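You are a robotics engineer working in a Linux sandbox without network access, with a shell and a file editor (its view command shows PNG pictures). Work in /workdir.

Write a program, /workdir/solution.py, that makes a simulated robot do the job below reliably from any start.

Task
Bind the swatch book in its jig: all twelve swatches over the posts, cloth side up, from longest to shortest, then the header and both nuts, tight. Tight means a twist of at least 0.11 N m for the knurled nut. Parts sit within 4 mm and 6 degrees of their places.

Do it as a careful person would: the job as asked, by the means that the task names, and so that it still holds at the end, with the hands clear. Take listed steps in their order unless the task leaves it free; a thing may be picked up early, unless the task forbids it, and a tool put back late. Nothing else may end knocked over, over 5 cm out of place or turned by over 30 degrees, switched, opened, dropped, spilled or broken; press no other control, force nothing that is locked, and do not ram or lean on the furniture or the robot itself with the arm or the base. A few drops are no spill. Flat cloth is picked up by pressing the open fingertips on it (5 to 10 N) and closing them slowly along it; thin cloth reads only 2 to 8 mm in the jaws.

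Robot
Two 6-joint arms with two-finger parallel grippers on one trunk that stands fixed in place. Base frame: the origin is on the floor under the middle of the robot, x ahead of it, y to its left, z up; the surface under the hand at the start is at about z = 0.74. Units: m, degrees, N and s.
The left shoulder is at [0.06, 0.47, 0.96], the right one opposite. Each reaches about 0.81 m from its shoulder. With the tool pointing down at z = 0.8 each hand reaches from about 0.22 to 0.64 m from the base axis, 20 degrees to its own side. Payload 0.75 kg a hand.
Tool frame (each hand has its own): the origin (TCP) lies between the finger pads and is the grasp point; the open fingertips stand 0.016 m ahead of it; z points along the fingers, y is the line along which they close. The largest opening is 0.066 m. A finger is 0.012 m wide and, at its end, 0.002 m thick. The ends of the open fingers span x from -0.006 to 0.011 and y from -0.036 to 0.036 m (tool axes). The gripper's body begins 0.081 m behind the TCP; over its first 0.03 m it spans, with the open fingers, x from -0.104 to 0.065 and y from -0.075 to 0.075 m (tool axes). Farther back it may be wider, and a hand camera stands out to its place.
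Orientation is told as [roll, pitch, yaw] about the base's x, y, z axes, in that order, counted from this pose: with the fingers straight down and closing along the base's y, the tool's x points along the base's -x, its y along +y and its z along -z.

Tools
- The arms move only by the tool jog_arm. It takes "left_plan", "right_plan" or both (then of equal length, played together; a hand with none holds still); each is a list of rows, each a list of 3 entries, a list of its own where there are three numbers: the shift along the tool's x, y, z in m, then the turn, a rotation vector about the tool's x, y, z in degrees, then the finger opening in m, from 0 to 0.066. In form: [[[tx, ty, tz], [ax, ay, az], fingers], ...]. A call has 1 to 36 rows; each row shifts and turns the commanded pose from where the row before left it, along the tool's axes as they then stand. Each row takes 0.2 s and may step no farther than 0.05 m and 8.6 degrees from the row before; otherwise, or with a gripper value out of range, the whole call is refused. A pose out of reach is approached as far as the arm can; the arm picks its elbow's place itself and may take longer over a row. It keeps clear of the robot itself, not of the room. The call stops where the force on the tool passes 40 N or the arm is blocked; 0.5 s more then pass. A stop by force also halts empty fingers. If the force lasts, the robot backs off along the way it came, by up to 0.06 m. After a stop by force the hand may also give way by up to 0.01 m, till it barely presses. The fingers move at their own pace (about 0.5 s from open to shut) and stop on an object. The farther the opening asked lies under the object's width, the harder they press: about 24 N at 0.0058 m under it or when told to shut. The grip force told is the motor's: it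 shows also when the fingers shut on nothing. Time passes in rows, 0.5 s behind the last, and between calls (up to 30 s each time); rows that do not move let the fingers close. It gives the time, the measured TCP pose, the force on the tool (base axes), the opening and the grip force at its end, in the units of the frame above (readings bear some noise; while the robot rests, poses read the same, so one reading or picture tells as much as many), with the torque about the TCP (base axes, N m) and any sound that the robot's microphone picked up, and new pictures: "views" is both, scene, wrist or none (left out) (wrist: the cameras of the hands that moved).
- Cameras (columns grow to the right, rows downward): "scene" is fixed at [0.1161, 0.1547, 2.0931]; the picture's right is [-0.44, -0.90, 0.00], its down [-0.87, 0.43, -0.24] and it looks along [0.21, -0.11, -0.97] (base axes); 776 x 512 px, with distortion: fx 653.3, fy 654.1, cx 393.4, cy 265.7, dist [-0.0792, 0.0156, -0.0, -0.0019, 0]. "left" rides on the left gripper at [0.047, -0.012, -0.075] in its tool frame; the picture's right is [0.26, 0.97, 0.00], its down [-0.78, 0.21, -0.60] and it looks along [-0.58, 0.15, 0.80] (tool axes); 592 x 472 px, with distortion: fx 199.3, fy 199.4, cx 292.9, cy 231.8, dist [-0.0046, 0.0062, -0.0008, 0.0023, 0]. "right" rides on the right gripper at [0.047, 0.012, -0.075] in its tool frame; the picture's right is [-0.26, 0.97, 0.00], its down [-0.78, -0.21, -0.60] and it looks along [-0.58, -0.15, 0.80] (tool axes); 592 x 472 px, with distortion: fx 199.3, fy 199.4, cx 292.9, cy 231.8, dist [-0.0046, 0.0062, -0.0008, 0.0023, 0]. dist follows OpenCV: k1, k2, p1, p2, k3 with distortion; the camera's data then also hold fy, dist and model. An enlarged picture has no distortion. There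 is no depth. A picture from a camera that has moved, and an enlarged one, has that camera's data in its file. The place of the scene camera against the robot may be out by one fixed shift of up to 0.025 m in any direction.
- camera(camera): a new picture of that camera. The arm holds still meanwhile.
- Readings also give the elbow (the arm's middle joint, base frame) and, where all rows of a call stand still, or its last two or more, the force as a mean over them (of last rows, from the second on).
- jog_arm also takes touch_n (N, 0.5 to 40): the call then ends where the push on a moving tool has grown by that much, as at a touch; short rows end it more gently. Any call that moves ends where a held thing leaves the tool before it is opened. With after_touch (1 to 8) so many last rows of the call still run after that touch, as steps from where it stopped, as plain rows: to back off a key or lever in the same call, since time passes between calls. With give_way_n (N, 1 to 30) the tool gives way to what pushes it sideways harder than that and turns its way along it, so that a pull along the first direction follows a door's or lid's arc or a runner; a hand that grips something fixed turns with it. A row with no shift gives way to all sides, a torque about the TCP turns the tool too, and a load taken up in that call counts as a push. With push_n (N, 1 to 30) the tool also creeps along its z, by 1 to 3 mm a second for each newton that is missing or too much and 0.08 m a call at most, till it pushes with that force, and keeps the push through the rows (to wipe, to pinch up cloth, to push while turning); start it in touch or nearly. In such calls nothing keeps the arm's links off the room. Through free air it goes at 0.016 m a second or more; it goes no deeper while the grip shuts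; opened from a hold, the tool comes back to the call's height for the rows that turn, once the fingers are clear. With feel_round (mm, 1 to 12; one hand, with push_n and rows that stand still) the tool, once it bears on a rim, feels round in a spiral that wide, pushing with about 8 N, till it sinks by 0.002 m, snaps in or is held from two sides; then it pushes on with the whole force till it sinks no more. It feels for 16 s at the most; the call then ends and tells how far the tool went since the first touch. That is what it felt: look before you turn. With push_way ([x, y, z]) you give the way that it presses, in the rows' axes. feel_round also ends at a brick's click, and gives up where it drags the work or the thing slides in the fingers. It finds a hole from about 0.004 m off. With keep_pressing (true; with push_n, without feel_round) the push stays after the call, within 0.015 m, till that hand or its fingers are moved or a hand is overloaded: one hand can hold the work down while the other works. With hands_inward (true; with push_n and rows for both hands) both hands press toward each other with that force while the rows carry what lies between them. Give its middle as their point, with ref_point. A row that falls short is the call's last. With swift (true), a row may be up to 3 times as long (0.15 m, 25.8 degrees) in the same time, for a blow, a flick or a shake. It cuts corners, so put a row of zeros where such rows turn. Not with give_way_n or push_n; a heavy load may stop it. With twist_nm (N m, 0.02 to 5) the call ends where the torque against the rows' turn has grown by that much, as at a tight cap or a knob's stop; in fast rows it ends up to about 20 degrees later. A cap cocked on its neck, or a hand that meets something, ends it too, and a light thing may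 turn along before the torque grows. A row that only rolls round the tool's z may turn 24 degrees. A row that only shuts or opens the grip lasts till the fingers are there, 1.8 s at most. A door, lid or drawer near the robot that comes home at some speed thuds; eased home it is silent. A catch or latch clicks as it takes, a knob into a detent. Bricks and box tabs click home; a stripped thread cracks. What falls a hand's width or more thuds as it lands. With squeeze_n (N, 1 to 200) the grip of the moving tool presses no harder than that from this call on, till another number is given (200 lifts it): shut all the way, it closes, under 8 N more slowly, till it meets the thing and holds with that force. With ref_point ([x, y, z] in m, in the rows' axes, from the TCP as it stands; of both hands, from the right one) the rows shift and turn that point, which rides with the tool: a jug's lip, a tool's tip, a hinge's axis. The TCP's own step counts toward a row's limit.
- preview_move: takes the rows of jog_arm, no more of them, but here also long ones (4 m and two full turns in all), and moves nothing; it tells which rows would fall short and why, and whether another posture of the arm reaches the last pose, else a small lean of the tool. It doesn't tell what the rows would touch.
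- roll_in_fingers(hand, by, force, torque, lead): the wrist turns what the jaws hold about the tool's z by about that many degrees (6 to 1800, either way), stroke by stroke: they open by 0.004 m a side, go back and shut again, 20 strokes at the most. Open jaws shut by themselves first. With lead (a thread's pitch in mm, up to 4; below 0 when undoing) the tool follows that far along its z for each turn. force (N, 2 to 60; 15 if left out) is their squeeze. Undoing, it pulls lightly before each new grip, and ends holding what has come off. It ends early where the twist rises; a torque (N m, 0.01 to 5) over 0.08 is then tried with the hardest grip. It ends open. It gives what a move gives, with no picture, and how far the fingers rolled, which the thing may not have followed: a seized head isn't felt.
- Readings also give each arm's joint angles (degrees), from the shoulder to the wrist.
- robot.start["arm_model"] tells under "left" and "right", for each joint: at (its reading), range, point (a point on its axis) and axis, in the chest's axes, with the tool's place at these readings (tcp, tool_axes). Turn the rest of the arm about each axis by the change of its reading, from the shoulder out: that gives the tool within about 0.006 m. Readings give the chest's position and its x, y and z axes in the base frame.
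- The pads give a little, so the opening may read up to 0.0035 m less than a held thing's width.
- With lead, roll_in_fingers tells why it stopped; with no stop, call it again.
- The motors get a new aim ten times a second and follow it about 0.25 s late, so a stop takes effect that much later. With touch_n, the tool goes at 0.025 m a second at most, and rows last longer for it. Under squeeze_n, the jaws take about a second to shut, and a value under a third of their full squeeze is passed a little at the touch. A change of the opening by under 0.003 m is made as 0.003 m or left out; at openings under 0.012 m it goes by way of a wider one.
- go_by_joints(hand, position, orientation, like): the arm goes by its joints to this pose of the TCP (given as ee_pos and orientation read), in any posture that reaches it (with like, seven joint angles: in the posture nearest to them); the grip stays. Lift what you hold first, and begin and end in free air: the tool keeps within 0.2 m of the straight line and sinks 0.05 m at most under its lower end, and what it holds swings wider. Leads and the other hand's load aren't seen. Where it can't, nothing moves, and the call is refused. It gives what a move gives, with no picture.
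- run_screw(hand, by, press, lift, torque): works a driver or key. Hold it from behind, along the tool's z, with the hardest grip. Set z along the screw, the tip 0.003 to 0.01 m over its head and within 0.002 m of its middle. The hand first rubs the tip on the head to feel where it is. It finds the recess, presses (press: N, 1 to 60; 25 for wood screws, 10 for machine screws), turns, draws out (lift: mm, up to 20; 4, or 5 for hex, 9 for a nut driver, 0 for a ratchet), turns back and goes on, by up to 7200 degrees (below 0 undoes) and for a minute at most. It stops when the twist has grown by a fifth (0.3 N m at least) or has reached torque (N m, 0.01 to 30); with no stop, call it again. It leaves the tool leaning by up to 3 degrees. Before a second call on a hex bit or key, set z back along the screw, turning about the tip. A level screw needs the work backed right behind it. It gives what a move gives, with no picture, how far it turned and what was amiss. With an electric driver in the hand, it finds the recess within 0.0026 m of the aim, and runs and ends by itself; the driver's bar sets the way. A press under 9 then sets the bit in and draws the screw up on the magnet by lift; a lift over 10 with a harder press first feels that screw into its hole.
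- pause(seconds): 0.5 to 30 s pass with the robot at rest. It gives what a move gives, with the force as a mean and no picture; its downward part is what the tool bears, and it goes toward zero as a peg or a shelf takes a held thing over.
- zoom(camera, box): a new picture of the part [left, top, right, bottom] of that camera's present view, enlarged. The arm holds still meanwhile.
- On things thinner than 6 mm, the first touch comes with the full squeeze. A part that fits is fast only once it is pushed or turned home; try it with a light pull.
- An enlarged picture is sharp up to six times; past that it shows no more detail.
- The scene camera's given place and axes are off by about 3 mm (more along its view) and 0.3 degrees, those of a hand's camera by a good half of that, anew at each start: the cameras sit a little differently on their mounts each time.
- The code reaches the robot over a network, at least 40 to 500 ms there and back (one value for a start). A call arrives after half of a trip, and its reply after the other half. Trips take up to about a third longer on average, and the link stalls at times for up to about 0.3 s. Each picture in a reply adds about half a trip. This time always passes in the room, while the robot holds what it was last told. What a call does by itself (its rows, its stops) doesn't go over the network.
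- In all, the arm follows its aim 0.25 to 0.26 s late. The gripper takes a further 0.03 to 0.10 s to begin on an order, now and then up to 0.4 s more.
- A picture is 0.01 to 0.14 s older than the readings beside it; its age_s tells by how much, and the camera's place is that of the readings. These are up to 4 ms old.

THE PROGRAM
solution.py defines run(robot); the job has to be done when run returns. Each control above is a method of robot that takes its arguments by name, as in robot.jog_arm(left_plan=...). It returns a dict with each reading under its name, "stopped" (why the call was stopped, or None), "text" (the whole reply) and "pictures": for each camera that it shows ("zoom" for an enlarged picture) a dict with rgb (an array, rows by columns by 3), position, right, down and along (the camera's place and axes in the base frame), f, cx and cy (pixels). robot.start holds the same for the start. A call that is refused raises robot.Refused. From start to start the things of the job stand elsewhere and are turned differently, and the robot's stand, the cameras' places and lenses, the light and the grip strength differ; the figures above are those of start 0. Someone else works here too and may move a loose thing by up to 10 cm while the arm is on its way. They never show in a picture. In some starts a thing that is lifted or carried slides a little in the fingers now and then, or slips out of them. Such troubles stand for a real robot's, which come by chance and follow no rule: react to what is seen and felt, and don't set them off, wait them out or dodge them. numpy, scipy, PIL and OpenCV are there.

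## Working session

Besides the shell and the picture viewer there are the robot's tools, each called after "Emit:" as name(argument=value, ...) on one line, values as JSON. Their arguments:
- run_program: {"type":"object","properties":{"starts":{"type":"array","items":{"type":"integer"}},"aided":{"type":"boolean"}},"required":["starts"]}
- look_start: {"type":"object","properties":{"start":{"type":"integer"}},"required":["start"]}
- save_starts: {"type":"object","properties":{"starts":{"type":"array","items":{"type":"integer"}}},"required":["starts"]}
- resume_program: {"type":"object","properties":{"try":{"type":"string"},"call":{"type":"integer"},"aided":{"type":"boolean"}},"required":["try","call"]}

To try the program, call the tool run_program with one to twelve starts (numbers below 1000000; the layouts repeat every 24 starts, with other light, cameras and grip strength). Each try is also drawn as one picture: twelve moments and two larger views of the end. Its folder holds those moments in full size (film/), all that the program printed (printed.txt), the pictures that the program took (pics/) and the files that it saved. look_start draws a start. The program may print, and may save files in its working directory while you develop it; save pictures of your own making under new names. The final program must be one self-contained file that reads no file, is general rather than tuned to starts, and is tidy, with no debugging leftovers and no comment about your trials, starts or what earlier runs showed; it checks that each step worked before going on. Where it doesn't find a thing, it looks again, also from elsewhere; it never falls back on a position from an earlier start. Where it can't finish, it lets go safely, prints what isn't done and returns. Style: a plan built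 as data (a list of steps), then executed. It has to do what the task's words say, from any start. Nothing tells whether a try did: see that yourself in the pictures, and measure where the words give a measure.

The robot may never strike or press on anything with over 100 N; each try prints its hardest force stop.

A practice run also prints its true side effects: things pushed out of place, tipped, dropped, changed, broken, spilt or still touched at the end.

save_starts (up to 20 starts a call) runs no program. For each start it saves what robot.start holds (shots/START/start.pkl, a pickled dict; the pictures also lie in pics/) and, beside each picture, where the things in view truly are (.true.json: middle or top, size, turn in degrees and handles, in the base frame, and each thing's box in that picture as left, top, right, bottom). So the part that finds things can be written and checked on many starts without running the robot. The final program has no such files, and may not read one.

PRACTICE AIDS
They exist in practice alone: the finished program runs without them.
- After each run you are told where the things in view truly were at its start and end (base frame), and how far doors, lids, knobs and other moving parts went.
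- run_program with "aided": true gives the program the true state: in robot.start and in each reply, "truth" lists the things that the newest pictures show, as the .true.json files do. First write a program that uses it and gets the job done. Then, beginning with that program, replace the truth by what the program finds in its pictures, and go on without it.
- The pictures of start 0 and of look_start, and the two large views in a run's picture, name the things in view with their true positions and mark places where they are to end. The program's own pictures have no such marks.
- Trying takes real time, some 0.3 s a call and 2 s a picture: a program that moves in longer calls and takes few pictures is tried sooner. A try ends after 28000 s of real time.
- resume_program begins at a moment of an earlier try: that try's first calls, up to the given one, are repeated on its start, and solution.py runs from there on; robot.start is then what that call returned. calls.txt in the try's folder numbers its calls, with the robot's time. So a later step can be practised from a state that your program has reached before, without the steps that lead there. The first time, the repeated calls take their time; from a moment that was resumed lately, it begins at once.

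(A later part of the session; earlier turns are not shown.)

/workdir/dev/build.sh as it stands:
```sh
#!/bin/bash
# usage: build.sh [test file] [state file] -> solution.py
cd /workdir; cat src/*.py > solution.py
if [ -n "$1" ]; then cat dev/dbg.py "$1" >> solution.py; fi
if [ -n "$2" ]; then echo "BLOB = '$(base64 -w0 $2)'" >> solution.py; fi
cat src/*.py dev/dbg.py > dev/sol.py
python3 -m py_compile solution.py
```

View /workdir/runs/047_start318/film.png

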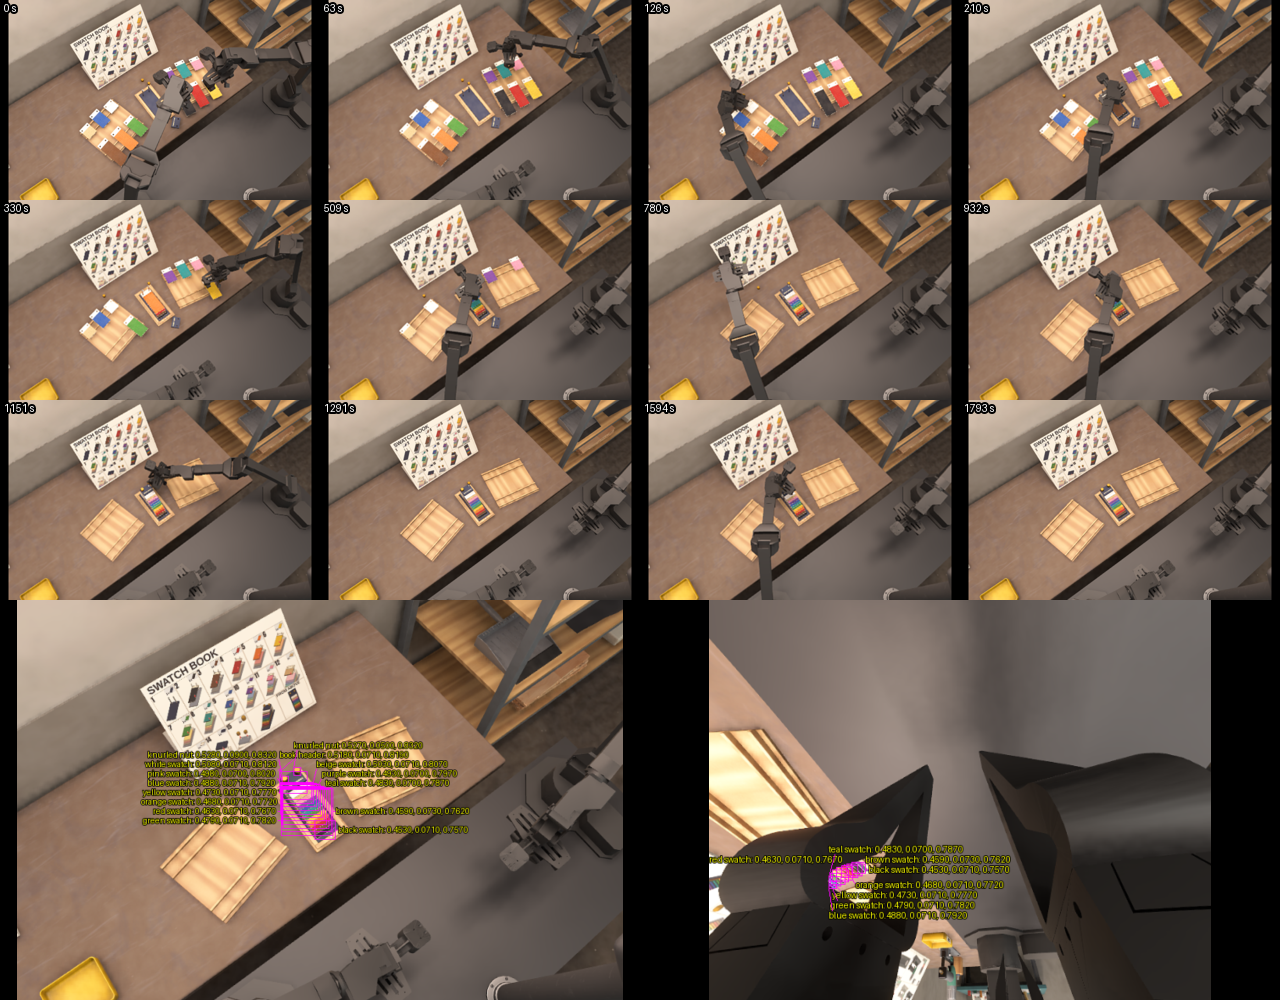

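```bash
cd /workdir && cat src/g_route.py
```

```text
# ---------------------------------------------------------------- which hand takes a part, and how

RELAY_COST = 2.5
CLEARANCES = [(0.008, 0.0), (0.005, 1.0), (0.003, 3.0), (0.0015, 6.0), (0.0, 10.0)]      # around the hand, and what each costs
NUT_OPENING = 0.029
NUT_GAPS = [(0.0062, 0.0062), (0.0062, 0.024), (0.0062, 0.043), (0.004, 0.004), (0.004, 0.02), (0.004, 0.045)]
FINGER_LENGTH, FLARE_LENGTH, TIP_THICK = 0.09, 0.06, 0.0025
FLARE_WIDE, FLARE_IN, FLARE_OUT = 0.36, 0.11, 0.42                          # how a finger grows from its tip
HAND_BODY = [((-0.022, -0.075, -0.117), (0.017, 0.075, -0.090)),            # rail
             ((-0.037, -0.040, -0.117), (0.028, 0.040, -0.100)),
             ((-0.110, -0.022, -0.153), (-0.037, 0.022, -0.105)),           # unused camera
             ((-0.032, -0.032, -0.210), (0.032, 0.032, -0.125))]            # wrist


@dataclass
class Leg:
    """One carry: the arm, its hand's pose in the part's frame, and where the part is set down if not on the posts."""
    part: Part
    arm: Arm
    hold: np.ndarray          # while the part is carried
    cost: float
    grasp: np.ndarray = None  # as the fingers close: a nut may be taken from any side, and off their middle
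    opening: float = OPEN
    sink: float = 0.0         # how much deeper than that the fingers take a nut, in case it slides
    stop: np.ndarray = None


def body_boxes(arm):
    y = arm.told_mount[1, 3]
    return np.array(HAND_BODY + [((0.03, y - 0.014, -0.115), (0.062, y + 0.014, -0.086))])


def box_points(low, high):
    grid = np.stack(np.meshgrid(*[np.linspace(a, b, int((b - a) / 0.014) + 2) for a, b in zip(low, high)]), -1).reshape(-1, 3)
    return grid[(grid[:, 0] == low[0]) | (grid[:, 0] == high[0]) | (grid[:, 2] == high[2])]


def finger_points(opening):
    depth = np.r_[0:0.02:0.003, 0.02:FINGER_LENGTH:0.01]
    flare = np.minimum(depth, FLARE_LENGTH)
    section = [(-1, 0, FLARE_IN), (1, 0, FLARE_IN)] + [(x, TIP_THICK, FLARE_OUT) for x in (-0.7, 0, 0.7)]
    return np.vstack([np.c_[x * (TIP_HALF + FLARE_WIDE * flare), side * (opening / 2 + y + slope * flare), -depth]
                      for side in (-1, 1) for x, y, slope in section])


def distance_from_hand(arm, points, jaws):
    """For points in the hand's frame; negative inside it. The fingers count at all openings between those in jaws."""
    outside = [np.maximum(low - points, points - high) for low, high in body_boxes(arm)]
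    if jaws:
        x, y, z = np.moveaxis(points, -1, 0)
        flare = np.clip(-z, 0, FLARE_LENGTH)
        sideways = np.maximum(min(jaws) / 2 + FLARE_IN * flare - abs(y), abs(y) - max(jaws) / 2 - TIP_THICK - FLARE_OUT * flare)
        outside.append(np.stack([abs(x) - TIP_HALF - FLARE_WIDE * flare, sideways, np.maximum(z, -FINGER_LENGTH - z)], -1))
    return np.min([np.linalg.norm(np.maximum(d, 0), axis=-1) + np.minimum(d.max(-1), 0) for d in outside], axis=0)


def widened(heights, radius):
    return cv2.dilate(heights, cv2.getStructuringElement(cv2.MORPH_ELLIPSE, (2 * round(radius / CELL) + 1,) * 2))


class Room:
    """The heights around a part, and how closely a hand has to pass them."""

    def __init__(self, arms, table, part, in_its_turn=False, without=None):
        self.table, self.heights = table, table.heights(part, in_its_turn, without)
        self.rest = None if part.T is None else table.resting(part)
        self.wider = [widened(self.heights, clearance) for clearance, _ in CLEARANCES]
        self.posts = apply(table.posts, [(0, y, -down) for y in (-HOLE_Y, HOLE_Y) for down in np.arange(POST_RADIUS, 0.07, 0.004)])
        self.bodies = {arm: np.vstack([box_points(*box) for box in body_boxes(arm)]) for arm in arms}

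    def crowding(self, arm, poses, jaws=()):
        """What the nearness of things costs at each pose, with the fingers at the openings in jaws or left out."""
        poses = poses.reshape(-1, 4, 4)
        spare = distance_from_hand(arm, (self.posts - poses[:, None, :3, 3]) @ poses[:, :3, :3], jaws).min(1, initial=1) - POST_RADIUS
        costs = np.where(spare > -0.002, 6 * np.maximum(1 - spare / 0.008, 0) ** 2, np.inf)
        T, body = poses[costs < np.inf], self.bodies[arm]
        points = np.vstack([body] + [finger_points(opening) for opening in jaws]) @ T[:, :3, :3].transpose(0, 2, 1) + T[:, None, :3, 3]
        at, cost = cells(points), np.full(len(T), np.inf)
        for (clearance, price), heights in zip(CLEARANCES[::-1], self.wider[::-1]):
            least = np.where(np.arange(points.shape[1]) < len(body), 0.001 + 0.6 * clearance, -0.002)
            cost[np.all(points[..., 2] > heights[at] + least, axis=1)] = price
        costs[costs < np.inf] += cost
        return costs


def strain(arm, T, rise=0.012):
    """What it costs to work with the hand at one or many poses and that much higher; infinite beyond its reach."""
    span, (slope, bend) = arm.outstretch(T), arm.slopes(T)
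    stretch = np.maximum(np.linalg.norm(span, axis=-1), np.linalg.norm(span + rise * UP, axis=-1))
    spare, ahead = slope - arm.lowest_slope, ahead_of_trunk(T) - arm.errors[6]
    excesses = (stretch - 0.55) / 0.04, (4 * DEG - spare) / (2 * DEG), 2 - bend / (12 * DEG), 2 - ahead / 0.01
    cost = sum(np.maximum(excess, 0) ** 2 for excess in excesses)
    return np.where((stretch > STRETCH - 0.002) | (spare < 0.7 * DEG) | (bend < 12 * DEG) | (ahead < -0.01), np.inf, cost)


def about_upright(angles):
    return np.array([level(0, 0, 0, angle) for angle in angles])


def crosswise(hold):
    return abs(hold[1, 1]) < 0.5


def width_in(part, hold):
    return part.length if part.kind == "nut" or crosswise(hold) else WIDTH


def jaws_for(part, hold):
    """How wide the fingers are as they come down beside a part, and as they hold it."""
    return NUT_OPENING if part.kind == "nut" else min(width_in(part, hold) + 0.014, OPEN), width_in(part, hold)


def holds_of(part, anywhere=False):
    """Ways to hold a part, with their costs: flat ones by their sides, the fingertips level with their underside."""
    if part.kind == "nut":
        return [(shift(z=higher - 0.008 + 0.003 * lean) @ pointing(lean) @ shift(z=0.0015), (lean / (25 * DEG) - 1) ** 2 + 800 * higher)
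                for higher in (0, 0.002) for lean in np.arange(6, 58, 3) * DEG]
    balance = part.middle()[0]
    places = HEAD - part.length + np.arange(0.008, part.length, 0.01) if anywhere else balance + np.array([0, 0.02, -0.02, -0.013])
    places = [(x, 0, 0) for x in places if HEAD - part.length + 0.007 < x < -0.008]
    places += [(balance, side, swing) for side in ((0, -90, 90) if part.kind == "header" else (0,))
               for swing in ((-12, -6, 6, 12) if anywhere else (0,)) if side or swing]
    return [(shift(x, 0, TIP_HALF * abs(np.sin(lean)) - part.thick) @ pointing(lean, (side + swing) * DEG),
             (lean / (32 * DEG)) ** 2 + 20 * abs(x - balance) + abs(side) / 60 + abs(swing) / 2.5)
            for x, side, swing in places for lean in np.arange(-30, 46, 5) * DEG]


def toppled_holds(quarters, leans, yaws):
    """Ways to hold a nut that has toppled that far: by its flanks, or by its ends."""
    return [(shift(*FOOT / 2) @ pitched(-90 * DEG * quarters) @ pointing(lean * DEG, yaw * DEG) @ shift(z=0.003), 0.0)
            for lean in leans for yaw in yaws]


def grasps_for(arm, part, hold):
    """Sets of grasps that become this hold as the fingers shut: their poses, the opening, and what each costs."""
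    if part.toppled():
        lying = part.toppled() == 1
        swings = (np.arange(-24, 25, 6) if lying else np.arange(0, 360, 6)) * DEG
        around = np.array([inv(part.T) @ nut_at(part.T, part.toppled(), swing) for swing in swings])
        yield around @ hold, NUT_OPENING, lying * (swings / (10 * DEG)) ** 2
    elif part.kind == "nut":
        swings = np.arange(-90, 91, 3) * DEG
        around = about_upright(swings + arm.azimuth(part.T) - heading(part.T)) @ hold
        for near, far in NUT_GAPS:
            for aside in {(far - near) / 2, (near - far) / 2}:
                yield around @ shift(y=aside), part.length + near + far, (swings / (60 * DEG)) ** 2 + 70 * abs(aside) + 700 * (0.0062 - near)
    else:
        yield hold[None], jaws_for(part, hold)[0], 0.0


def first_legs(arms, room, part, holds=None):
    """For each hand and hold, the best way to take the part from where it lies."""
    legs, blocked = [], widened(room.heights, NUT_RADIUS - 0.002) > room.rest[2, 3] - part.thick + 0.003
    for arm in arms:
        for hold, cost in holds or holds_of(part):
            best = Leg(part, arm, hold, np.inf)
            cost += 5 * max(1 - min(room.table.beneath(part, hold).values(), default=1) / 0.006, 0)
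            for grasps, opening, extra in grasps_for(arm, part, hold):
                poses = room.rest @ grasps
                costs = cost + extra + strain(arm, poses)
                if part.kind == "nut" and opening > NUT_OPENING + 0.002:
                    costs[blocked[cells(poses[:, :3, 3])]] = np.inf
                hopeful = costs < best.cost
                if hopeful.any():
                    costs[hopeful] += room.crowding(arm, poses[hopeful], (opening, width_in(part, hold)))
                k = np.argmin(costs)
                if costs[k] < best.cost and arm.posture(poses[k]) is not None:
                    best = Leg(part, arm, hold, costs[k], grasps[k], opening)
            legs.append(sunk(best, room) if part.kind == "nut" and not holds and best.cost < np.inf else best)
    return legs


def sunk(leg, room):
    """The leg with the deepest grasp that does not cost much more."""
    sinks = np.array([0.0035, 0.002, 0])
    poses = np.array([shift(z=-sink) for sink in sinks]) @ room.rest @ leg.grasp
    costs = strain(leg.arm, poses) + room.crowding(leg.arm, poses, (leg.opening, leg.part.length))
    k = np.argmax(costs < costs[-1] + 1.5)
    return replace(leg, sink=sinks[k]) if leg.arm.posture(poses[k]) is not None else leg


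def stroke_of(arm, seat, hold):
    """How far to either side of the line from its shoulder a hand can swing round a nut on its post."""
    swings = np.arange(0, 61, 2) * DEG
    poses = shift(*seat[:3, 3] + 0.008 * UP) @ about_upright(arm.azimuth(seat) + swings) @ hold
    possible = (strain(arm, poses, 0.02) < np.inf) & (arm.slopes(poses)[1] > 28 * DEG)
    return swings[np.cumprod(possible) > 0].max(initial=0)


def final_legs(arms, table, room, part):
    """For each hand and hold, what it costs to bring the part down over the posts."""
    seat, legs = table.seat(part), []
    for arm in arms:
        for hold, cost in holds_of(part):
            lean = tilt(hold @ pointing(0, heading(hold)).T)
            if part.kind == "nut":
                stroke = stroke_of(arm, seat, hold)
                cost += 4 * (1 - stroke / (60 * DEG)) if stroke > 25 * DEG and lean < 40 * DEG else np.inf
            else:
                low = shift(z=0.004) @ seat @ hold
                cost += strain(arm, low, POST_TOP + part.thick + 0.008 - seat[2, 3]) + 2 * room.crowding(arm, low)[0]
                cost = cost if cost < np.inf and lean < 42 * DEG and not crosswise(hold) and arm.posture(low) is not None else np.inf
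            legs.append(Leg(part, arm, hold, cost))
    return legs


def cheapest(legs):
    return min(legs, key=lambda leg: leg.cost)


def free_stops(table, room, part, margin):
    """Places where a part can be set down: on bare table, or on the ribs that another swatch has left."""
    outline = part.footprint()
    core = outline * 4 if part.kind == "nut" else part.middle() + 0.55 * (outline - part.middle())
    crowded = widened(room.heights, margin)
    middles = np.mgrid[0.2:0.72:0.008, -0.38:0.56:0.02, 0:1:1j].reshape(3, -1).T
    for yaw in np.arange(-180, 180, 30 if part.kind == "nut" else 15) * DEG:
        T = level(0, 0, TABLE + part.thick, yaw) @ shift(*-part.middle())
        free = middles[np.all(crowded[cells(middles[:, None] + apply(T, outline))] < TABLE + 0.001, axis=1)]
        for middle in free[np.all(table.top[cells(free[:, None] + apply(T, core))], axis=1)]:
            yield shift(*middle) @ T
    for middle in table.slots if part.kind == "swatch" else []:
        for yaw in np.array([0, -15, 15, 180, 165, 195]) * DEG:
            T = middle @ level(0, 0, 0, yaw) @ shift(*-part.middle())
            if np.all(crowded[cells(apply(T, outline))] < RIBS + 0.0015):
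                yield T


def best_relay(part, stops, firsts, seconds, rooms, limit=np.inf):
    """The first leg to the stop that suits one of the firsts and one of the seconds best, if that costs under limit."""
    stops = np.array(stops).reshape(-1, 4, 4)
    firsts, seconds = (sorted((leg for leg in legs if leg.cost < np.inf), key=lambda leg: leg.cost)[:45] for legs in (firsts, seconds))
    if not (firsts and seconds and len(stops)):
        return None
    round_one = part.kind == "nut" and tilt(stops[0]) < DEG
    facing = {arm: stops @ about_upright(arm.azimuth(stops) - heading(stops)) if round_one else stops for arm in {leg.arm for leg in seconds}}
    walk = 2 * np.linalg.norm(stops[:, :2, 3] - part.T[:2, 3], axis=1)
    put = np.array([leg.cost + walk + strain(leg.arm, stops @ leg.hold) for leg in firsts])
    take = np.array([leg.cost + strain(leg.arm, facing[leg.arm] @ leg.hold) for leg in seconds])

    def first_that_fits(legs, costs, room, place, limit):
        best = None
        for i in np.argsort(costs)[:8]:
            if costs[i] < limit:
                T = place(legs[i].arm) @ legs[i].hold
                cost = costs[i] + room.crowding(legs[i].arm, T, jaws_for(part, legs[i].hold))[0]
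                if cost < limit and legs[i].arm.posture(T) is not None:
                    best, limit = legs[i], cost
        return best, limit
    relay, bounds = None, put.min(0) + take.min(0)
    for k in np.argsort(bounds)[:400]:
        if bounds[k] >= limit - 0.1:
            break
        first, cost = first_that_fits(firsts, put[:, k], rooms[0], lambda arm: stops[k], limit - take[:, k].min())
        second, more = first_that_fits(seconds, take[:, k], rooms[1], lambda arm: facing[arm][k], limit - cost) if first else (None, 0)
        if second:
            relay, limit = replace(first, cost=cost + more, stop=stops[k]), cost + more
            relay.then = second  # debug
    return relay


def way_upright(arms, table, room, part):
    """A leg that turns a toppled nut a quarter turn nearer to upright, or else puts it where that can be done."""
    def righting(quarters):
        return toppled_holds(quarters, (50, 52, 54), [0]) + toppled_holds(quarters, (-36, -38, -40), [180])

    def any_way(quarters):
        return toppled_holds(quarters, (-10, 0, 10, 20, 30, 40, 48, 56), (0, 90, 180, 270))
    now, stops = part.toppled(), list(free_stops(table, room, part, 0.02))
    for holds, after, next_holds in ((righting, now - 1, righting), (righting, now - 1, any_way), (any_way, now, righting)):
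        seconds = [Leg(part, arm, hold, cost) for arm in arms for hold, cost in next_holds(after)]
        leg = best_relay(part, [nut_at(T, after) for T in stops], first_legs(arms, room, part, holds(now)),
                         seconds if after or next_holds is any_way else final_legs(arms, table, room, part), (room, room))
        if leg:
            return leg
    return None


def route(arms, table, part, without=None):
    """The first leg of the best way to the posts, straight there or by a stop; None if there is no way."""
    room = Room(arms, table, part, without=without)
    if part.toppled():
        return way_upright(arms, table, room, part)
    firsts, finals = first_legs(arms, room, part), final_legs(arms, table, room, part)
    direct = cheapest(replace(first, cost=first.cost + final.cost) for first, final in zip(firsts, finals))
    limit = np.inf if table.on_others(part) else direct.cost - RELAY_COST
    if part.kind != "nut" and (table.on_others(part) or cheapest(firsts).cost > RELAY_COST):
        firsts += first_legs(arms, room, part, holds_of(part, anywhere=True))
    if cheapest(firsts).cost + cheapest(finals).cost < limit:
        stops = list(free_stops(table, room, part, 0.02 if part.kind == "nut" else 0.006))
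        direct = best_relay(part, stops, firsts, finals, (room, room), limit) or direct
    return direct if direct.cost < np.inf else None


def way_aside(arms, table, part, away_from=None):
    """A leg that takes a part to an open place beside the line of the jig; None if there is none."""
    rooms = Room(arms, table, part), Room(arms, table, part, in_its_turn=True)
    if part.toppled():
        return way_upright(arms, table, rooms[0], part)
    stops = [T for T in free_stops(table, rooms[0], part, 0.02) if abs(T[1, 3] - table.posts[1, 3]) > 0.17 and T[0, 3] > 0.35
             and (away_from is None or np.linalg.norm(T[:2, 3] - away_from.T[:2, 3]) > 0.15)]
    firsts = first_legs(arms, rooms[0], part)
    return (best_relay(part, stops, firsts, final_legs(arms, table, rooms[1], part), rooms)
            or best_relay(part, stops, firsts, [Leg(part, arm, hold, cost) for arm in arms for hold, cost in holds_of(part)], rooms))


def gets_shut_in(arms, table, part):
    """Whether the growing stack would make a part much harder to take than it is now."""
    if np.linalg.norm(part.T[:2, 3] - table.posts[:2, 3]) > 0.2 or part.toppled():
        return part.toppled()
    now, later = (cheapest(first_legs(arms, Room(arms, table, part, turn), part)).cost for turn in (False, True))
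    return later > now + 1.5


def next_leg(arms, table, part):
    """The next carry that gets a part nearer to the posts; it may be one that clears another part out of its way."""
    leg = route(arms, table, part)
    others = [other for other in table.parts if other is not part and other.T is not None and not other.placed]
    others.sort(key=lambda other: np.linalg.norm(other.T[:2, 3] - part.T[:2, 3]) - 0.2 * (other.kind != "swatch"))
    limit = np.inf if leg is None else leg.cost - 3 * RELAY_COST
    for other in others[:6] if limit > 0 else []:
        freed = route(arms, table, part, without=other)
        clearing = way_aside(arms, table, other, away_from=part) if freed and freed.cost < limit else None
        if clearing and freed.cost + clearing.cost / 2 < limit:
            return clearing
    leg = leg or way_aside(arms, table, part, away_from=part)
    if leg is None:
        raise Trouble("no hand can bring %s to the posts" % part.name)
    return leg
```

```bash
cd /workdir && cat src/h_carry.py
```

```text
# ---------------------------------------------------------------- taking a part and setting it down

HOVER = 0.028                 # above a grasp, from where the part is looked at
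SQUEEZE = 0.008               # how far under a part's width the fingers are told to go
RISES = (0, 0.007, -0.007, 0.015, -0.015)          # by which a part may lie higher than it was thought to


def head_corners(part, grow):
    return np.maximum(part.corners(grow), (-0.05, -1, -1))


def ways_to_lie(part, eye):
    """Poses that a flat part may truly have, each with its doubt, the likeliest first."""
    middle = shift(*part.middle())
    changes = [(0, (0, 0), 1)] + [(rise, (0, 0), 5) for rise in RISES]
    changes += [(rise, lean, 5) for lean in ((0, 11), (0, -11), (14, 0), (-14, 0)) for rise in (0, 0.008, -0.008)]
    for rise, lean, slope in changes:
        T = part.T @ nudge(middle, np.r_[0, 0, 0, lean, 0] * DEG) @ inv(middle)
        yield seen_at_height(T, eye, T[2, 3] + rise), [0.006, 0.006, 0.003, slope * DEG, slope * DEG, 4 * DEG]


def ways_to_stand(nut, eye, quarters):
    """The same for a nut that has toppled that far."""
    T = nut_at(nut.T, 0)
    if quarters == 1:
        return [(nut_at(T, 1, (yaw + end) * DEG), [0.002, 0.006, 0.006, 15 * DEG, 2 * DEG, 1e-4])
                for yaw in (0, 30, -30, 60, -60, 90) for end in (0, 180)]
    return [(nut_at(seen_at_height(T, eye, z), quarters), [0.006, 0.006, 0.003, DEG, DEG, 1e-4])
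            for z in T[2, 3] + np.array(RISES) if z >= min(T[2, 3], TABLE + NUT_HEIGHT - 0.003)]


def fit_flat(view, part):
    found = best_pose(view, part, ways_to_lie(part, view.T[:3, 3]), 0.012)
    return found if found is None or tilt(found) > 2.5 * DEG else levelled(found)


def fit_nut(view, table, nut):
    """The pose of a loose nut, whichever way up it is; None if it does not show, or if the book is in the way."""
    table.cover_book(view, apply(nut.T, FOOT / 2))
    eye, rim = view.T[:3, 3], view.project(arc((0, 0, 0), NUT_CROWN, 24)[:, :3], nut_at(nut.T, 0))
    note("  shown", view.shows(rim).mean().round(2))
    if view.shows(rim).mean() < 0.7:
        return None
    found = best_pose(view, nut, ways_to_stand(nut, eye, nut.toppled()), 0.012)
    if found is None:
        found = best_pose(view, nut, ways_to_stand(nut, eye, 1 - nut.toppled() % 2), 0.012, CLEARLY)
    return None if found is None else right_way_round(view, found)


def refit(arm, table, part):
    """Measures a loose part with the hand's camera; tells whether it is about where it was."""
    view = arm.look(head_corners(part, 0.012), part.T)
    found = fit_nut(view, table, part) if part.kind == "nut" else fit_flat(view, part)
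    note("  refit", part.name, found is not None and dshow(gap(part.T, found)))
    if found is not None:
        part.T = found
    return found is not None


def sight_part(arm, table, part, hover):
    """Measures a lying part from this pose of the hand or, where it is hidden, from higher up and to either side."""
    steep = raised(hover @ frame(turn((0, max(-np.arcsin(hover[2, 0]) - 20 * DEG, 0), 0))), TRAVEL)
    for T in [hover] + [shift(*offset) @ steep for offset in (0.035 * hover[:3, 1], -0.035 * hover[:3, 1], 0.09 * UP)]:
        travel(arm, arm.pulled_in(T))
        if refit(arm, table, part):
            return T is hover
    part.missed_at, part.T = part.T, None
    raise Trouble("%s is not where it was" % part.name)


def holds_on(arm):
    return arm.held is not None and abs(arm.width - width_in(arm.held, arm.load)) < 0.004


def inspect(arm, view=None, needed=True):
    """Measures anew how the held part sits in the fingers, where it may have slid down or swung; gives its pose."""
    part = arm.held
    if not holds_on(arm):
        raise Trouble("%s is not in the fingers" % part.name)
    view = view or arm.look(head_corners(part, 0.012), arm.pose @ arm.load)
    closing = abs(arm.load[1, :3])
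    doubt = np.r_[0.004 - 0.002 * closing, (3 + 3 * closing[:2]) * DEG, 1e-4 if part.kind == "nut" else 2 * DEG]
    changes = [(0, 0), (0.006, 0)] + [(slide, pitch * DEG) for pitch in (8, -8, 16, -16, 26, -26) for slide in (0, 0.006)]
    guesses = [shift(z=-slide) @ view.hand @ pitched(pitch) @ arm.load for slide, pitch in changes]
    if part.kind != "nut":
        guesses += [view.hand @ frame(turn(arm.load[:3, 2] * swing * DEG)) @ arm.load for swing in (6, -6, 12, -12)]
    found = best_pose(view, part, [(T, doubt) for T in guesses], 0.01)
    if found is not None:
        note("  inspect", dshow(gap(view.hand @ arm.load, found)), "at", show(found), "depth", mm(-inv(inv(view.hand) @ found)[2, 3]))
        arm.load = inv(view.hand) @ found
    elif needed or (part.kind == "nut" and closing[2] < 0.5):          # a nut held by its ends hardly shows
        raise Trouble("%s is not to be seen in the fingers" % part.name)
    return view.hand @ arm.load


def on_ribs(part):
    return part.kind == "swatch" and abs(part.T[2, 3] - part.thick - RIBS) < 0.003 and tilt(part.T) < 2.5 * DEG


def approach(table, leg):
    """Brings the open fingers down over a part, looking at it on the way; tells whether it lies as the leg assumes."""
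    arm, part, nut, assumed = leg.arm, leg.part, leg.part.kind == "nut", leg.part.T

    def goal(rise):
        return shift(z=rise) @ part.T @ leg.grasp

    def as_assumed(slack):
        return assumed[:3, 2] @ part.T[:3, 2] > np.cos(slack * 7 * DEG) and abs(assumed[2, 3] - part.T[2, 3]) < slack * 0.007
    arm.opening = leg.opening
    from_there = sight_part(arm, table, part, goal(HOVER + 0.015 * nut))
    if not as_assumed(1):
        return False
    if not from_there:
        travel(arm, arm.pulled_in(goal(HOVER)))
    arm.move(within_reach(arm, goal(0.014 if nut else 0.009)), step=0.008)
    if not refit(arm, table, part) and not sight_part(arm, table, part, goal(0.02)) and as_assumed(2):
        travel(arm, arm.pulled_in(goal(0.014)))
    return as_assumed(2)


def grasp(table, leg, deeper=0.0):
    """Shuts the fingers on a part: well down where there is room, but short of any part below it, which it gives."""
    arm, part, goal = leg.arm, leg.part, leg.part.T @ leg.grasp
    below = {other: spare for other, spare in table.beneath(part, leg.hold).items() if spare < 0.008}
    balanced = on_ribs(part) and abs(leg.hold[0, 3] - part.middle()[0]) < 0.008
    sink = {"nut": leg.sink, "header": 0.0005, "swatch": 0.005 if balanced else 0.0025}[part.kind]
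    low = shift(z=-deeper - min([sink] + [spare - 0.003 for spare in below.values()])) @ goal
    arm.move(within_reach(arm, shift(z=0.004 * bool(below)) @ low), step=0.008, free=False)
    for _ in range(6 if below else 0):
        note("   descend", mm(arm.miss(low)))
        if arm.miss(low)[2] > 0.0005:
            arm.play([shift(z=-0.6 * arm.miss(low)[2]) @ arm.command])
    note("  down", mm(goal[2, 3] - low[2, 3]), mm(arm.miss(low)), {other.name: mm(g) for other, g in below.items()})
    arm.grip(width_in(part, leg.hold) - SQUEEZE)
    note("  grip", mm(arm.width), arm.reply[arm.name + "_finger_force"], mm(arm.miss(low)))
    arm.held, arm.taken_at, arm.taken_from, part.T = part, arm.pose, goal @ inv(leg.hold), None
    arm.load = inv(nudge(leg.hold, gap(goal, arm.pose) * (1, 0, 1, 0, 1, 0)))
    return list(below)


def came_along(arm, other):
    """Whether another part has been lifted with the held one."""
    poses = other.T, arm.pose @ inv(arm.taken_at) @ other.T
    view = arm.look(np.vstack([apply(T, head_corners(other, 0.008)) for T in poses]))
    view.cover(arm.held.corners(0.001), view.hand @ arm.load)
    fit = max((locate(view, other, T, [0.004, 0.004, 0.003, 3 * DEG, 3 * DEG, 3 * DEG], 0.005) for T in poses), key=merit)
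    note("  along?", other.name, "%.2f" % merit(fit), mm(fit.T[2, 3] - other.T[2, 3]), "of", mm(poses[1][2, 3] - other.T[2, 3]))
    return merit(fit) > 0.6 and fit.T[2, 3] > (poses[0][2, 3] + poses[1][2, 3]) / 2


def take(table, leg):
    """Lifts a part, and tells whether it did. It is put back if another one comes along, or if it slides in the fingers."""
    arm, part, deeper = leg.arm, leg.part, 0.0
    for tries in range(6):
        if not approach(table, leg):
            return False
        slot = [levelled(part.T) @ shift(*part.middle())] if on_ribs(part) and not table.on_others(part) else []
        below = grasp(table, leg, deeper)
        if below:
            arm.move(arm.pulled_in(shift(z=0.014) @ arm.pose), step=0.005)
            if not holds_on(arm) or any(came_along(arm, other) for other in below):
                deeper += -0.001 if holds_on(arm) else 0.0012
                arm.move(shift(z=0.001) @ arm.taken_at, step=0.005, free=False)
                part.T = arm.taken_from
                let_go(arm)
                continue
        posts_in_sight = np.linalg.norm(apply(arm.taken_at, arm.mount[:3, 3] / 2)[:2] - table.posts[:2, 3]) < 0.08
        arm.move(arm.pulled_in(raised(shift(z=0.03) @ arm.taken_at, (POST_TOP + 0.015) * posts_in_sight)), step=0.01)
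        inspect(arm, needed=leg.stop is None)
        if below or tries > 1 or inv(arm.load)[2, 3] < leg.hold[2, 3] + 0.0025:
            table.slots += slot
            return True
        set_down(arm, table, arm.taken_from)
    raise Trouble("%s cannot be taken off what it lies on" % part.name)


def let_go(arm, rise=HOVER):
    """Opens the fingers and draws them up from what they held."""
    opening = min(arm.width + 0.014, OPEN)
    arm.held = None
    arm.grip(opening)
    arm.move(arm.pulled_in(shift(z=rise) @ arm.pose), step=0.01)


def lay_down(arm, hand):
    """Lowers the hand to a pose at which its load bears on what is under it, but short of the table, and lets go."""
    hand = raised(hand, TABLE + 0.003 + TIP_HALF * abs(hand[2, 0]))
    above = within_reach(arm, arm.pulled_in(shift(z=0.006) @ hand))
    arm.move(above, step=0.008, free=False)
    arm.settle(above, across=0.003, height=0.003, tries=2)
    arm.move(within_reach(arm, arm.pulled_in(shift(z=-0.001) @ hand)), step=0.008, free=False)
    let_go(arm)


def set_down(arm, table, stop):
    """Lays the held part at this pose."""
    part = arm.held
    travel(arm, arm.pulled_in(shift(z=0.02) @ stop @ inv(arm.load)))
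    inspect(arm, needed=False)
    part.T = stop
    lay_down(arm, stop @ inv(arm.load))
    sight_part(arm, table, part, arm.pose)


def empty_hand(arm, table):
    """Puts back what the hand still holds, and draws the open fingers up."""
    if holds_on(arm):
        with suppress(Trouble):
            set_down(arm, table, arm.taken_from)
    if holds_on(arm):
        with suppress(Trouble):
            travel(arm, arm.pulled_in(shift(z=0.025) @ arm.taken_at))
            lay_down(arm, arm.taken_at)
    try:
        let_go(arm)
    except Trouble:
        arm.in_step = False


# ---------------------------------------------------------------- over the posts

def both_posts(grow):
    return np.vstack([post_corners(y, grow) for y in (-HOLE_Y, HOLE_Y)])


def sight_posts(arm, table, posts):
    """Brings the held part up behind the posts and measures both in one picture."""
    part = arm.held
    rise = max(table.seat(part)[2, 3] + 0.009 - POST_TOP, -0.010)

    def behind(back, aside):
        eye = apply(inv(arm.load), arm.mount[:3, 3])
        return posts @ shift(-HEAD - back - max((rise + 0.018) * (HEAD - eye[0]) / eye[2], 0.015), aside, rise) @ inv(arm.load)
    travel(arm, arm.pulled_in(behind(0.012, 0)))
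    for back, aside, reach in [(0, 0, 0.004), (0.006, 0, 0.004), (0.012, 0.008, 0.007), (0.012, -0.008, 0.007)]:
        arm.move(arm.pulled_in(behind(back, aside)), step=0.008)
        tips, head = np.maximum(both_posts(2 * reach), (-1, -1, -0.025)), head_corners(part, 0.003)
        view = arm.look(np.vstack([apply(posts, tips), apply(arm.pose @ arm.load, head)]))
        view.cover(part.corners(0.0005), inspect(arm, view))
        found = fit_posts(view, posts, reach)
        note("  posts", None if found is None else mm(found[:3, 3] - table.posts[:3, 3]))
        if found is not None:
            return found
    raise Trouble("the posts are not to be seen")


def holding(arm, T):
    """The hand's pose for a pose of the held part; at the end of its reach, the part's tail may hang a little."""
    for pitch in np.arange(7) * DEG:
        hand = T @ pitched(pitch) @ inv(arm.load)
        if np.linalg.norm(arm.outstretch(hand)) < STRETCH + 0.004:
            return hand
    raise Trouble("%s sits too far askew in the fingers" % arm.held.name)


def lower(arm, posts, depth):
    """Takes the held part's underside this far below the tips, stirring where it catches; tells if it got there."""
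    part, holes = arm.held, arm.load[:3, 3]
    goal = holding(arm, shift(z=part.thick - depth) @ posts)
    for stir in (0, 0.0013, 0.002, 0.0028):
        arm.creep(goal, holes, free=False, stir=stir)
        note("   lowered", mm(arm.miss(goal, holes)))
        seen = inspect(arm)
        reached = posts[2, 3] - apply(seen, [(0, y, -part.thick) for y in (-HOLE_Y, HOLE_Y)])[:, 2].max()
        note("  DEPTH", part.name, arm.name, mm(stir), mm(depth), mm(reached), mm(seen[:2, 3] - posts[:2, 3]))
        if reached > depth - 0.004:
            return True
    return False


def bring_down(arm, table, posts):
    """Lowers the held part by stages to just above the stack; tells whether it got past the end of the thread."""
    part, past_thread = arm.held, THREAD_LENGTH + 0.007
    above_stack = max(-inv(arm.load)[2, 3] - part.thick + 0.003, 0.005)
    last = max(POST_TOP - table.seat(part)[2, 3] + part.thick - above_stack, past_thread)
    stages = np.r_[0.008, np.linspace(past_thread, last, int(np.ceil((last - past_thread) / 0.014)) + 1)]
    now = posts[2, 3] - (arm.pose @ arm.load)[2, 3] + part.thick
    for depth in stages:
        if (depth > now or depth == last) and not lower(arm, posts, depth):
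            return depth > past_thread + 0.005
    return True


def look_at_stack(arm, table, part, posts):
    """Looks for a flat part on the posts: at home on the stack, or caught above it. Tells whether it is there."""
    seat = shift(z=table.seat(part)[2, 3] - POST_TOP) @ posts
    highest = min(posts[2, 3] + part.thick, arm.pose[2, 3] - 0.01) - seat[2, 3]
    view = arm.look(np.vstack([head_corners(part, 0.012) + rise * UP for rise in (0, highest)]), seat)
    starts = [seat] + [shift(z=rise) @ seat @ pitched(pitch * DEG) for rise in np.arange(0.006, highest + 0.007, 0.007) for pitch in (3, 12)]
    for start in starts:
        fit = locate(view, part, start, [0.003, 0.003, 0.003, 2 * DEG, (1 if start is seat else 5) * DEG, 2 * DEG], 0.005)
        off = gap(seat, fit.T)
        note("  stack", part.name, dshow(off), fit.seen.round(2), fit.support.round(2))
        if merit(fit) > LEAST_MERIT[part.kind] and np.hypot(*off[:2]) < 0.005 and off[2] > -0.7 * part.thick:
            part.T, part.placed = fit.T, bool(off[2] < 0.003 and tilt(fit.T) < 3 * DEG)
            return True
    return False


def leave_on_stack(arm, table, posts):
    part = arm.held
    let_go(arm, 0.02)
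    if not look_at_stack(arm, table, part, posts):
        raise Trouble("%s is not to be seen on the stack" % part.name)


def thread(arm, table):
    """Brings the held flat part down over the posts and leaves it on the stack."""
    part, posts = arm.held, table.posts

    def above(clearance):
        return holding(arm, shift(z=part.thick + clearance) @ posts)
    for _ in range(4):
        posts = sight_posts(arm, table, posts)
        arm.move(arm.pulled_in(raised(arm.pose, above(0.014)[2, 3])), arm.pulled_in(above(0.014)), above(0.008), step=0.008)
        inspect(arm)
        arm.settle(above(0.004), arm.load[:3, 3], across=0.0013, height=0.003, tries=2)
        if np.hypot(*arm.miss(above(0.004), arm.load[:3, 3])[:2]) < 0.003 and bring_down(arm, table, posts):
            return leave_on_stack(arm, table, posts)
        arm.move(arm.pulled_in(above(0.014)), step=0.006, free=False)
    raise Trouble("%s did not go over the posts" % part.name)


def ease_home(table, leg):
    """Takes hold again of a flat part that has caught on the posts, and brings it down."""
    if approach(table, leg):
        posts = level(*leg.part.T[:2, 3], POST_TOP, heading(table.posts))
        grasp(table, leg)
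        bring_down(leg.arm, table, posts)
        leave_on_stack(leg.arm, table, posts)
```

```bash
cd /workdir && cp solution.py /tmp/final_v1.py && cat dev/t_all.py && dev/build.sh dev/t_all.py && cat src/f_calibrate.py | sed -n 1,140p
```

```text
_Job, _attempt, _run = Job, attempt, run
def attempt(job, step, *a):
    if step.what.startswith(('screw', 'put swatch 1 ', 'put the header', 'tighten')): freeze(job.arms, job.table)
    ok = _attempt(job, step, *a); dump(); return ok
def run(robot):
    try: _run(Spy(robot))
    finally: dump(); print('calls', STATE['n'], 'time', STATE['t'])
# ---------------------------------------------------------------- where a hand truly is

TRAVEL = 0.875                # height of the fingertips on the way from place to place


def park_pose(arm):
    return shift(0.02, arm.side * 0.22, 0.92) @ pointing(0, -arm.side * 90 * DEG)


def within_reach(arm, T):
    """The pose, leaned forward as far as the shoulder's lower stop demands."""
    for lean in np.arange(0, 8, 0.5) * DEG:
        leaned = T @ frame(turn((0, -lean, 0)))
        if arm.slopes(leaned)[0] > arm.lowest_slope + 0.2 * DEG:
            return leaned
    raise Trouble("a pose is out of reach")


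def travel(arm, T):
    """Up, across and down."""
    if not arm.in_step:
        with suppress(Trouble):
            arm.move(arm.pulled_in(raised(arm.pose, TRAVEL)), step=0.015)
        arm.swing_to(arm.q if arm.allowed(arm.q) else arm.posture(park_pose(arm)))
    arm.move(arm.pulled_in(raised(arm.pose, TRAVEL)), arm.pulled_in(raised(T, TRAVEL)), T)


def fit_fingers(arm, view):
    """The place of the camera on the hand, from the fingers in its picture, and how sure that is."""
    covered, view.covered = view.covered, np.zeros_like(view.covered)
    edges = finger_edges(arm.width)
    fit = fit_pose(view, lambda pose: [(edges, darkness, 0.0)], view.T @ inv(arm.mount), MOUNT_DOUBT, 0.003,
                   view.T @ inv(arm.told_mount))
    view.covered = covered
    return gap(view.T @ inv(arm.told_mount), fit.T), fit.support[0]


def match_heads(view, swatches, slack):
    """Pairs the heads in a picture with known swatches, allowing for one common shift."""
    x, y = view.T[:2, 3] + 0.1 * view.T[:2, 2]
    heads = find_heads(view, RIBS + SWATCH_THICK, span(x, 0.25), span(y, 0.25))
    if not heads:
        return []
    offsets = np.array([[T[:2, 3] - part.T[:2, 3] for part in swatches] for T in heads])
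    shifts = [d for d in offsets.reshape(-1, 2) if np.linalg.norm(d) < slack] + [np.zeros(2)]
    common = max(shifts, key=lambda d: np.exp(-((offsets - d) ** 2).sum(2) / 0.02 ** 2).sum() - np.linalg.norm(d) / 0.1)
    pairs = []
    for i, j in np.argwhere(np.linalg.norm(offsets - common, axis=2) < 0.025):
        T = heads[i] @ level(0, 0, 0, 0 if heads[i][:3, 0] @ swatches[j].T[:3, 0] > 0 else np.pi)
        fit = fit_part(view, swatches[j], T, [0.02, 0.02, 0.02, slack, slack, 0.1], 0.002)
        if convincing(fit):
            pairs.append((swatches[j], fit.T))
    return pairs


def calibrate(arm, table):
    """Learns the arm's errors from pictures of the swatches, taken with the hand in several postures."""
    swatches = [part for part in table.swatches if part.T is not None and not part.placed]
    own = sorted(swatches, key=lambda part: -arm.side * part.T[1, 3])[:6]
    board, posts = np.mean([part.T[:2, 3] for part in own], axis=0), table.posts[:2, 3]
    holes = np.array([(0, -HOLE_Y, 0), (0, HOLE_Y, 0)])
    sightings, mounts = [], []

    def misses(scaled):
        rows = [scaled]
        for q, told, known, rays in sightings:
            local = apply(inv(arm.hand(q, scaled * CALIBRATION_DOUBT) @ told @ arm.mount), known)
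            rows.append((local - rays * np.linalg.norm(local, axis=1)[:, None]).ravel() / 0.001)
        return np.concatenate(rows)

    for place, z, lean, yaw in [(board - (0.03, 0), 0.92, 0, 0), (board, 0.88, 0, -50), (board + (0.06, 0), 0.88, 30, 0),
                                (board - (0.1, 0), 0.88, -10, 25), (board - (0.08, 0.1 * arm.side), 0.88, 25, -80),
                                (posts - (0.16, 0), 0.88, 0, 60), (posts - (0.05, 0), 0.88, 30, 0),
                                (posts, 0.88, 20, -50), (posts - (0.06, 0), 0.88, 10, 10)]:
        arm.move(arm.pulled_in(shift(*place, z) @ pointing(lean * DEG, arm.side * yaw * DEG), 0.01))
        view = arm.look()
        mounts.append(fit_fingers(arm, view))
        best = sorted(mounts, key=lambda m: -m[1])[:max(len(mounts) * 2 // 3, 1)]
        arm.mount = inv(nudge(inv(arm.told_mount), np.median([m[0] for m in best], axis=0)))
        pairs = match_heads(view, swatches, 0.025 if len(sightings) > 1 else 0.06)
        if len(pairs) >= 2:
            sightings.append((arm.q, inv(arm.hand(arm.q)) @ view.hand, np.vstack([apply(part.T, holes) for part, _ in pairs]),
                              unit(np.vstack([apply(inv(view.T) @ T, holes) for _, T in pairs]))))
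            result = least_squares(misses, arm.errors / CALIBRATION_DOUBT, loss="soft_l1", f_scale=2)
            arm.errors = result.x * CALIBRATION_DOUBT
        note("cal", arm.name, len(pairs), "fingers %.2f" % mounts[-1][1], mm(mounts[-1][0][:3]),
             "before", mm(np.mean([gap(p.T, T)[:3] for p, T in pairs], axis=0)) if pairs else None, "rms %.2f" % np.std(result.fun[23:]) if sightings else "")
    note("errors", np.round(arm.errors[:6] / DEG, 2), mm(arm.errors[6:9]), np.round(arm.errors[9:12] / DEG, 2), mm(arm.errors[12:15]), np.round(arm.errors[15:] / DEG, 2))
    if len(sightings) < 4 or np.median(abs(result.fun[len(CALIBRATION_DOUBT):])) > 1.5:
        raise Trouble("the %s hand could not be located" % arm.name)


def look_around(arm, table, part):
    """Looks for a part with a hand's camera, from one place after another."""
    for x, y in [(0.25, 0.35), (0.45, 0.35), (0.62, 0.3), (0.52, 0.12), (0.4, -0.02), (0.22, 0.08)]:
        if part.T is None:
            travel(arm, arm.pulled_in(shift(x, arm.side * y, 0.88) @ pointing(0), 0.01))
            view = arm.look()
            x, y = view.T[:2, 3] + 0.1 * view.T[:2, 2]
            table.spot(view, table_colour(view), span(x, 0.18), span(y, 0.18), SEEN_CLOSE)
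            table.map_heights()
```

Emit:
run_program(starts=[318,300,303], aided=true)

```text
start 318: the program ran to its end; ended at 1725 s after 1014 calls; force stops 0; side effects: none; picture: runs/048_start318/film.png
truly, at the start (base frame, m): black swatch middle [0.372, -0.071, 0.756], turned -100.0 degrees; brown swatch middle [0.365, 0.39, 0.756], turned -75.0 degrees; red swatch middle [0.357, -0.158, 0.756], turned -100.0 degrees; orange swatch middle [0.388, 0.305, 0.756], turned -75.0 degrees; yellow swatch middle [0.341, -0.244, 0.756], turned -100.0 degrees; green swatch middle [0.411, 0.22, 0.756], turned -75.0 degrees; teal swatch middle [0.529, -0.188, 0.756], turned -100.0 degrees; blue swatch middle [0.557, 0.35, 0.756], turned -75.0 degrees; purple swatch middle [0.544, -0.102, 0.756], turned -100.0 degrees; pink swatch middle [0.513, -0.275, 0.756], turned -100.0 degrees; beige swatch middle [0.534, 0.435, 0.756], turned -75.0 degrees; white swatch middle [0.58, 0.265, 0.756], turned -75.0 degrees; book header middle [0.303, 0.038, 0.745], turned 132.0 degrees; knurled nut middle [0.574, 0.019, 0.748], turned -156.0 degrees; knurled nut middle [0.613, 0.037, 0.748], turned 49.0 degrees; swatch book back middle [0.452, 0.07, 0.791], turned -90.0 degrees
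truly, at the end (base frame, m): black swatch middle [0.453, 0.07, 0.757], turned -91.0 degrees; brown swatch middle [0.459, 0.069, 0.762], turned -90.0 degrees; red swatch middle [0.464, 0.069, 0.767], turned -90.0 degrees; orange swatch middle [0.469, 0.072, 0.772], turned -92.0 degrees; yellow swatch middle [0.474, 0.071, 0.777], turned -91.0 degrees; green swatch middle [0.479, 0.07, 0.782], turned -91.0 degrees; teal swatch middle [0.484, 0.07, 0.787], turned -91.0 degrees; blue swatch middle [0.489, 0.071, 0.792], turned -91.0 degrees; purple swatch middle [0.494, 0.069, 0.797], turned -91.0 degrees; pink swatch middle [0.499, 0.07, 0.802], turned -91.0 degrees; beige swatch middle [0.504, 0.07, 0.807], turned -91.0 degrees; white swatch middle [0.509, 0.07, 0.812], turned -91.0 degrees; book header middle [0.518, 0.07, 0.819], turned -92.0 degrees; knurled nut middle [0.528, 0.049, 0.832], turned -157.0 degrees; knurled nut middle [0.528, 0.089, 0.832], turned 56.0 degrees
Trouble with the step 'screw the right nut down': a pose is out of reach
The book is bound.
calls 1014 time 1720.6

start 300: the program ran to its end; ended at 1659 s after 1024 calls; force stops 0; side effects: none; picture: runs/048_start300/film.png
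truly, at the start (base frame, m): black swatch middle [0.362, -0.074, 0.756], turned -100.0 degrees; brown swatch middle [0.362, 0.393, 0.756], turned -89.0 degrees; red swatch middle [0.346, -0.161, 0.756], turned -100.0 degrees; orange swatch middle [0.363, 0.305, 0.756], turned -89.0 degrees; yellow swatch middle [0.331, -0.248, 0.756], turned -100.0 degrees; green swatch middle [0.364, 0.217, 0.756], turned -89.0 degrees; teal swatch middle [0.519, -0.192, 0.756], turned -100.0 degrees; blue swatch middle [0.538, 0.306, 0.756], turned -89.0 degrees; purple swatch middle [0.534, -0.106, 0.756], turned -100.0 degrees; pink swatch middle [0.503, -0.279, 0.756], turned -100.0 degrees; beige swatch middle [0.537, 0.394, 0.756], turned -89.0 degrees; white swatch middle [0.539, 0.218, 0.756], turned -89.0 degrees; book header middle [0.287, 0.128, 0.745], turned 84.0 degrees; knurled nut middle [0.612, 0.0, 0.748], turned -176.0 degrees; knurled nut middle [0.687, -0.106, 0.748], turned -111.0 degrees; swatch book back middle [0.452, 0.07, 0.791], turned -90.0 degrees
truly, at the end (base frame, m): black swatch middle [0.454, 0.07, 0.757], turned -91.0 degrees; brown swatch middle [0.46, 0.07, 0.762], turned -91.0 degrees; red swatch middle [0.464, 0.07, 0.767], turned -90.0 degrees; orange swatch middle [0.469, 0.07, 0.772], turned -90.0 degrees; yellow swatch middle [0.475, 0.07, 0.777], turned -90.0 degrees; green swatch middle [0.48, 0.07, 0.782], turned -91.0 degrees; teal swatch middle [0.485, 0.07, 0.787], turned -91.0 degrees; blue swatch middle [0.489, 0.07, 0.792], turned -91.0 degrees; purple swatch middle [0.494, 0.07, 0.797], turned -91.0 degrees; pink swatch middle [0.5, 0.07, 0.802], turned -91.0 degrees; beige swatch middle [0.505, 0.071, 0.807], turned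 -93.0 degrees; white swatch middle [0.509, 0.07, 0.812], turned -91.0 degrees; book header middle [0.519, 0.07, 0.819], turned -91.0 degrees; knurled nut middle [0.529, 0.089, 0.832], turned -85.0 degrees; knurled nut middle [0.528, 0.049, 0.832], turned 33.0 degrees
The book is bound.
calls 1024 time 1655.8

start 303: the program ran to its end; ended at 1413 s after 932 calls; force stops 0; side effects: none; picture: runs/048_start303/film.png
truly, at the start (base frame, m): black swatch middle [0.413, -0.019, 0.756], turned -109.0 degrees; brown swatch middle [0.403, 0.432, 0.756], turned -85.0 degrees; red swatch middle [0.385, -0.103, 0.756], turned -109.0 degrees; orange swatch middle [0.41, 0.344, 0.756], turned -85.0 degrees; yellow swatch middle [0.356, -0.186, 0.756], turned -109.0 degrees; green swatch middle [0.418, 0.257, 0.756], turned -85.0 degrees; teal swatch middle [0.55, -0.159, 0.756], turned -109.0 degrees; blue swatch middle [0.585, 0.36, 0.756], turned -85.0 degrees; purple swatch middle [0.578, -0.075, 0.756], turned -109.0 degrees; pink swatch middle [0.522, -0.242, 0.756], turned -109.0 degrees; beige swatch middle [0.577, 0.447, 0.756], turned -85.0 degrees; white swatch middle [0.592, 0.272, 0.756], turned -85.0 degrees; book header middle [0.303, 0.19, 0.745], turned 144.0 degrees; knurled nut middle [0.598, 0.058, 0.748], turned -85.0 degrees; knurled nut middle [0.559, 0.189, 0.748], turned 29.0 degrees; swatch book back middle [0.452, 0.12, 0.791], turned -90.0 degrees
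truly, at the end (base frame, m): black swatch middle [0.455, 0.122, 0.757], turned -92.0 degrees; brown swatch middle [0.459, 0.122, 0.762], turned -92.0 degrees; red swatch middle [0.464, 0.119, 0.767], turned -90.0 degrees; orange swatch middle [0.47, 0.119, 0.772], turned -91.0 degrees; yellow swatch middle [0.475, 0.119, 0.777], turned -91.0 degrees; green swatch middle [0.48, 0.12, 0.782], turned -91.0 degrees; teal swatch middle [0.484, 0.12, 0.787], turned -91.0 degrees; blue swatch middle [0.489, 0.121, 0.792], turned -91.0 degrees; purple swatch middle [0.494, 0.121, 0.797], turned -91.0 degrees; pink swatch middle [0.499, 0.12, 0.802], turned -91.0 degrees; beige swatch middle [0.504, 0.12, 0.807], turned -91.0 degrees; white swatch middle [0.509, 0.12, 0.812], turned -91.0 degrees; book header middle [0.519, 0.12, 0.819], turned -92.0 degrees; knurled nut middle [0.528, 0.099, 0.832], turned -68.0 degrees; knurled nut middle [0.529, 0.139, 0.832], turned 76.0 degrees
The book is bound.
calls 932 time 1411.3
```

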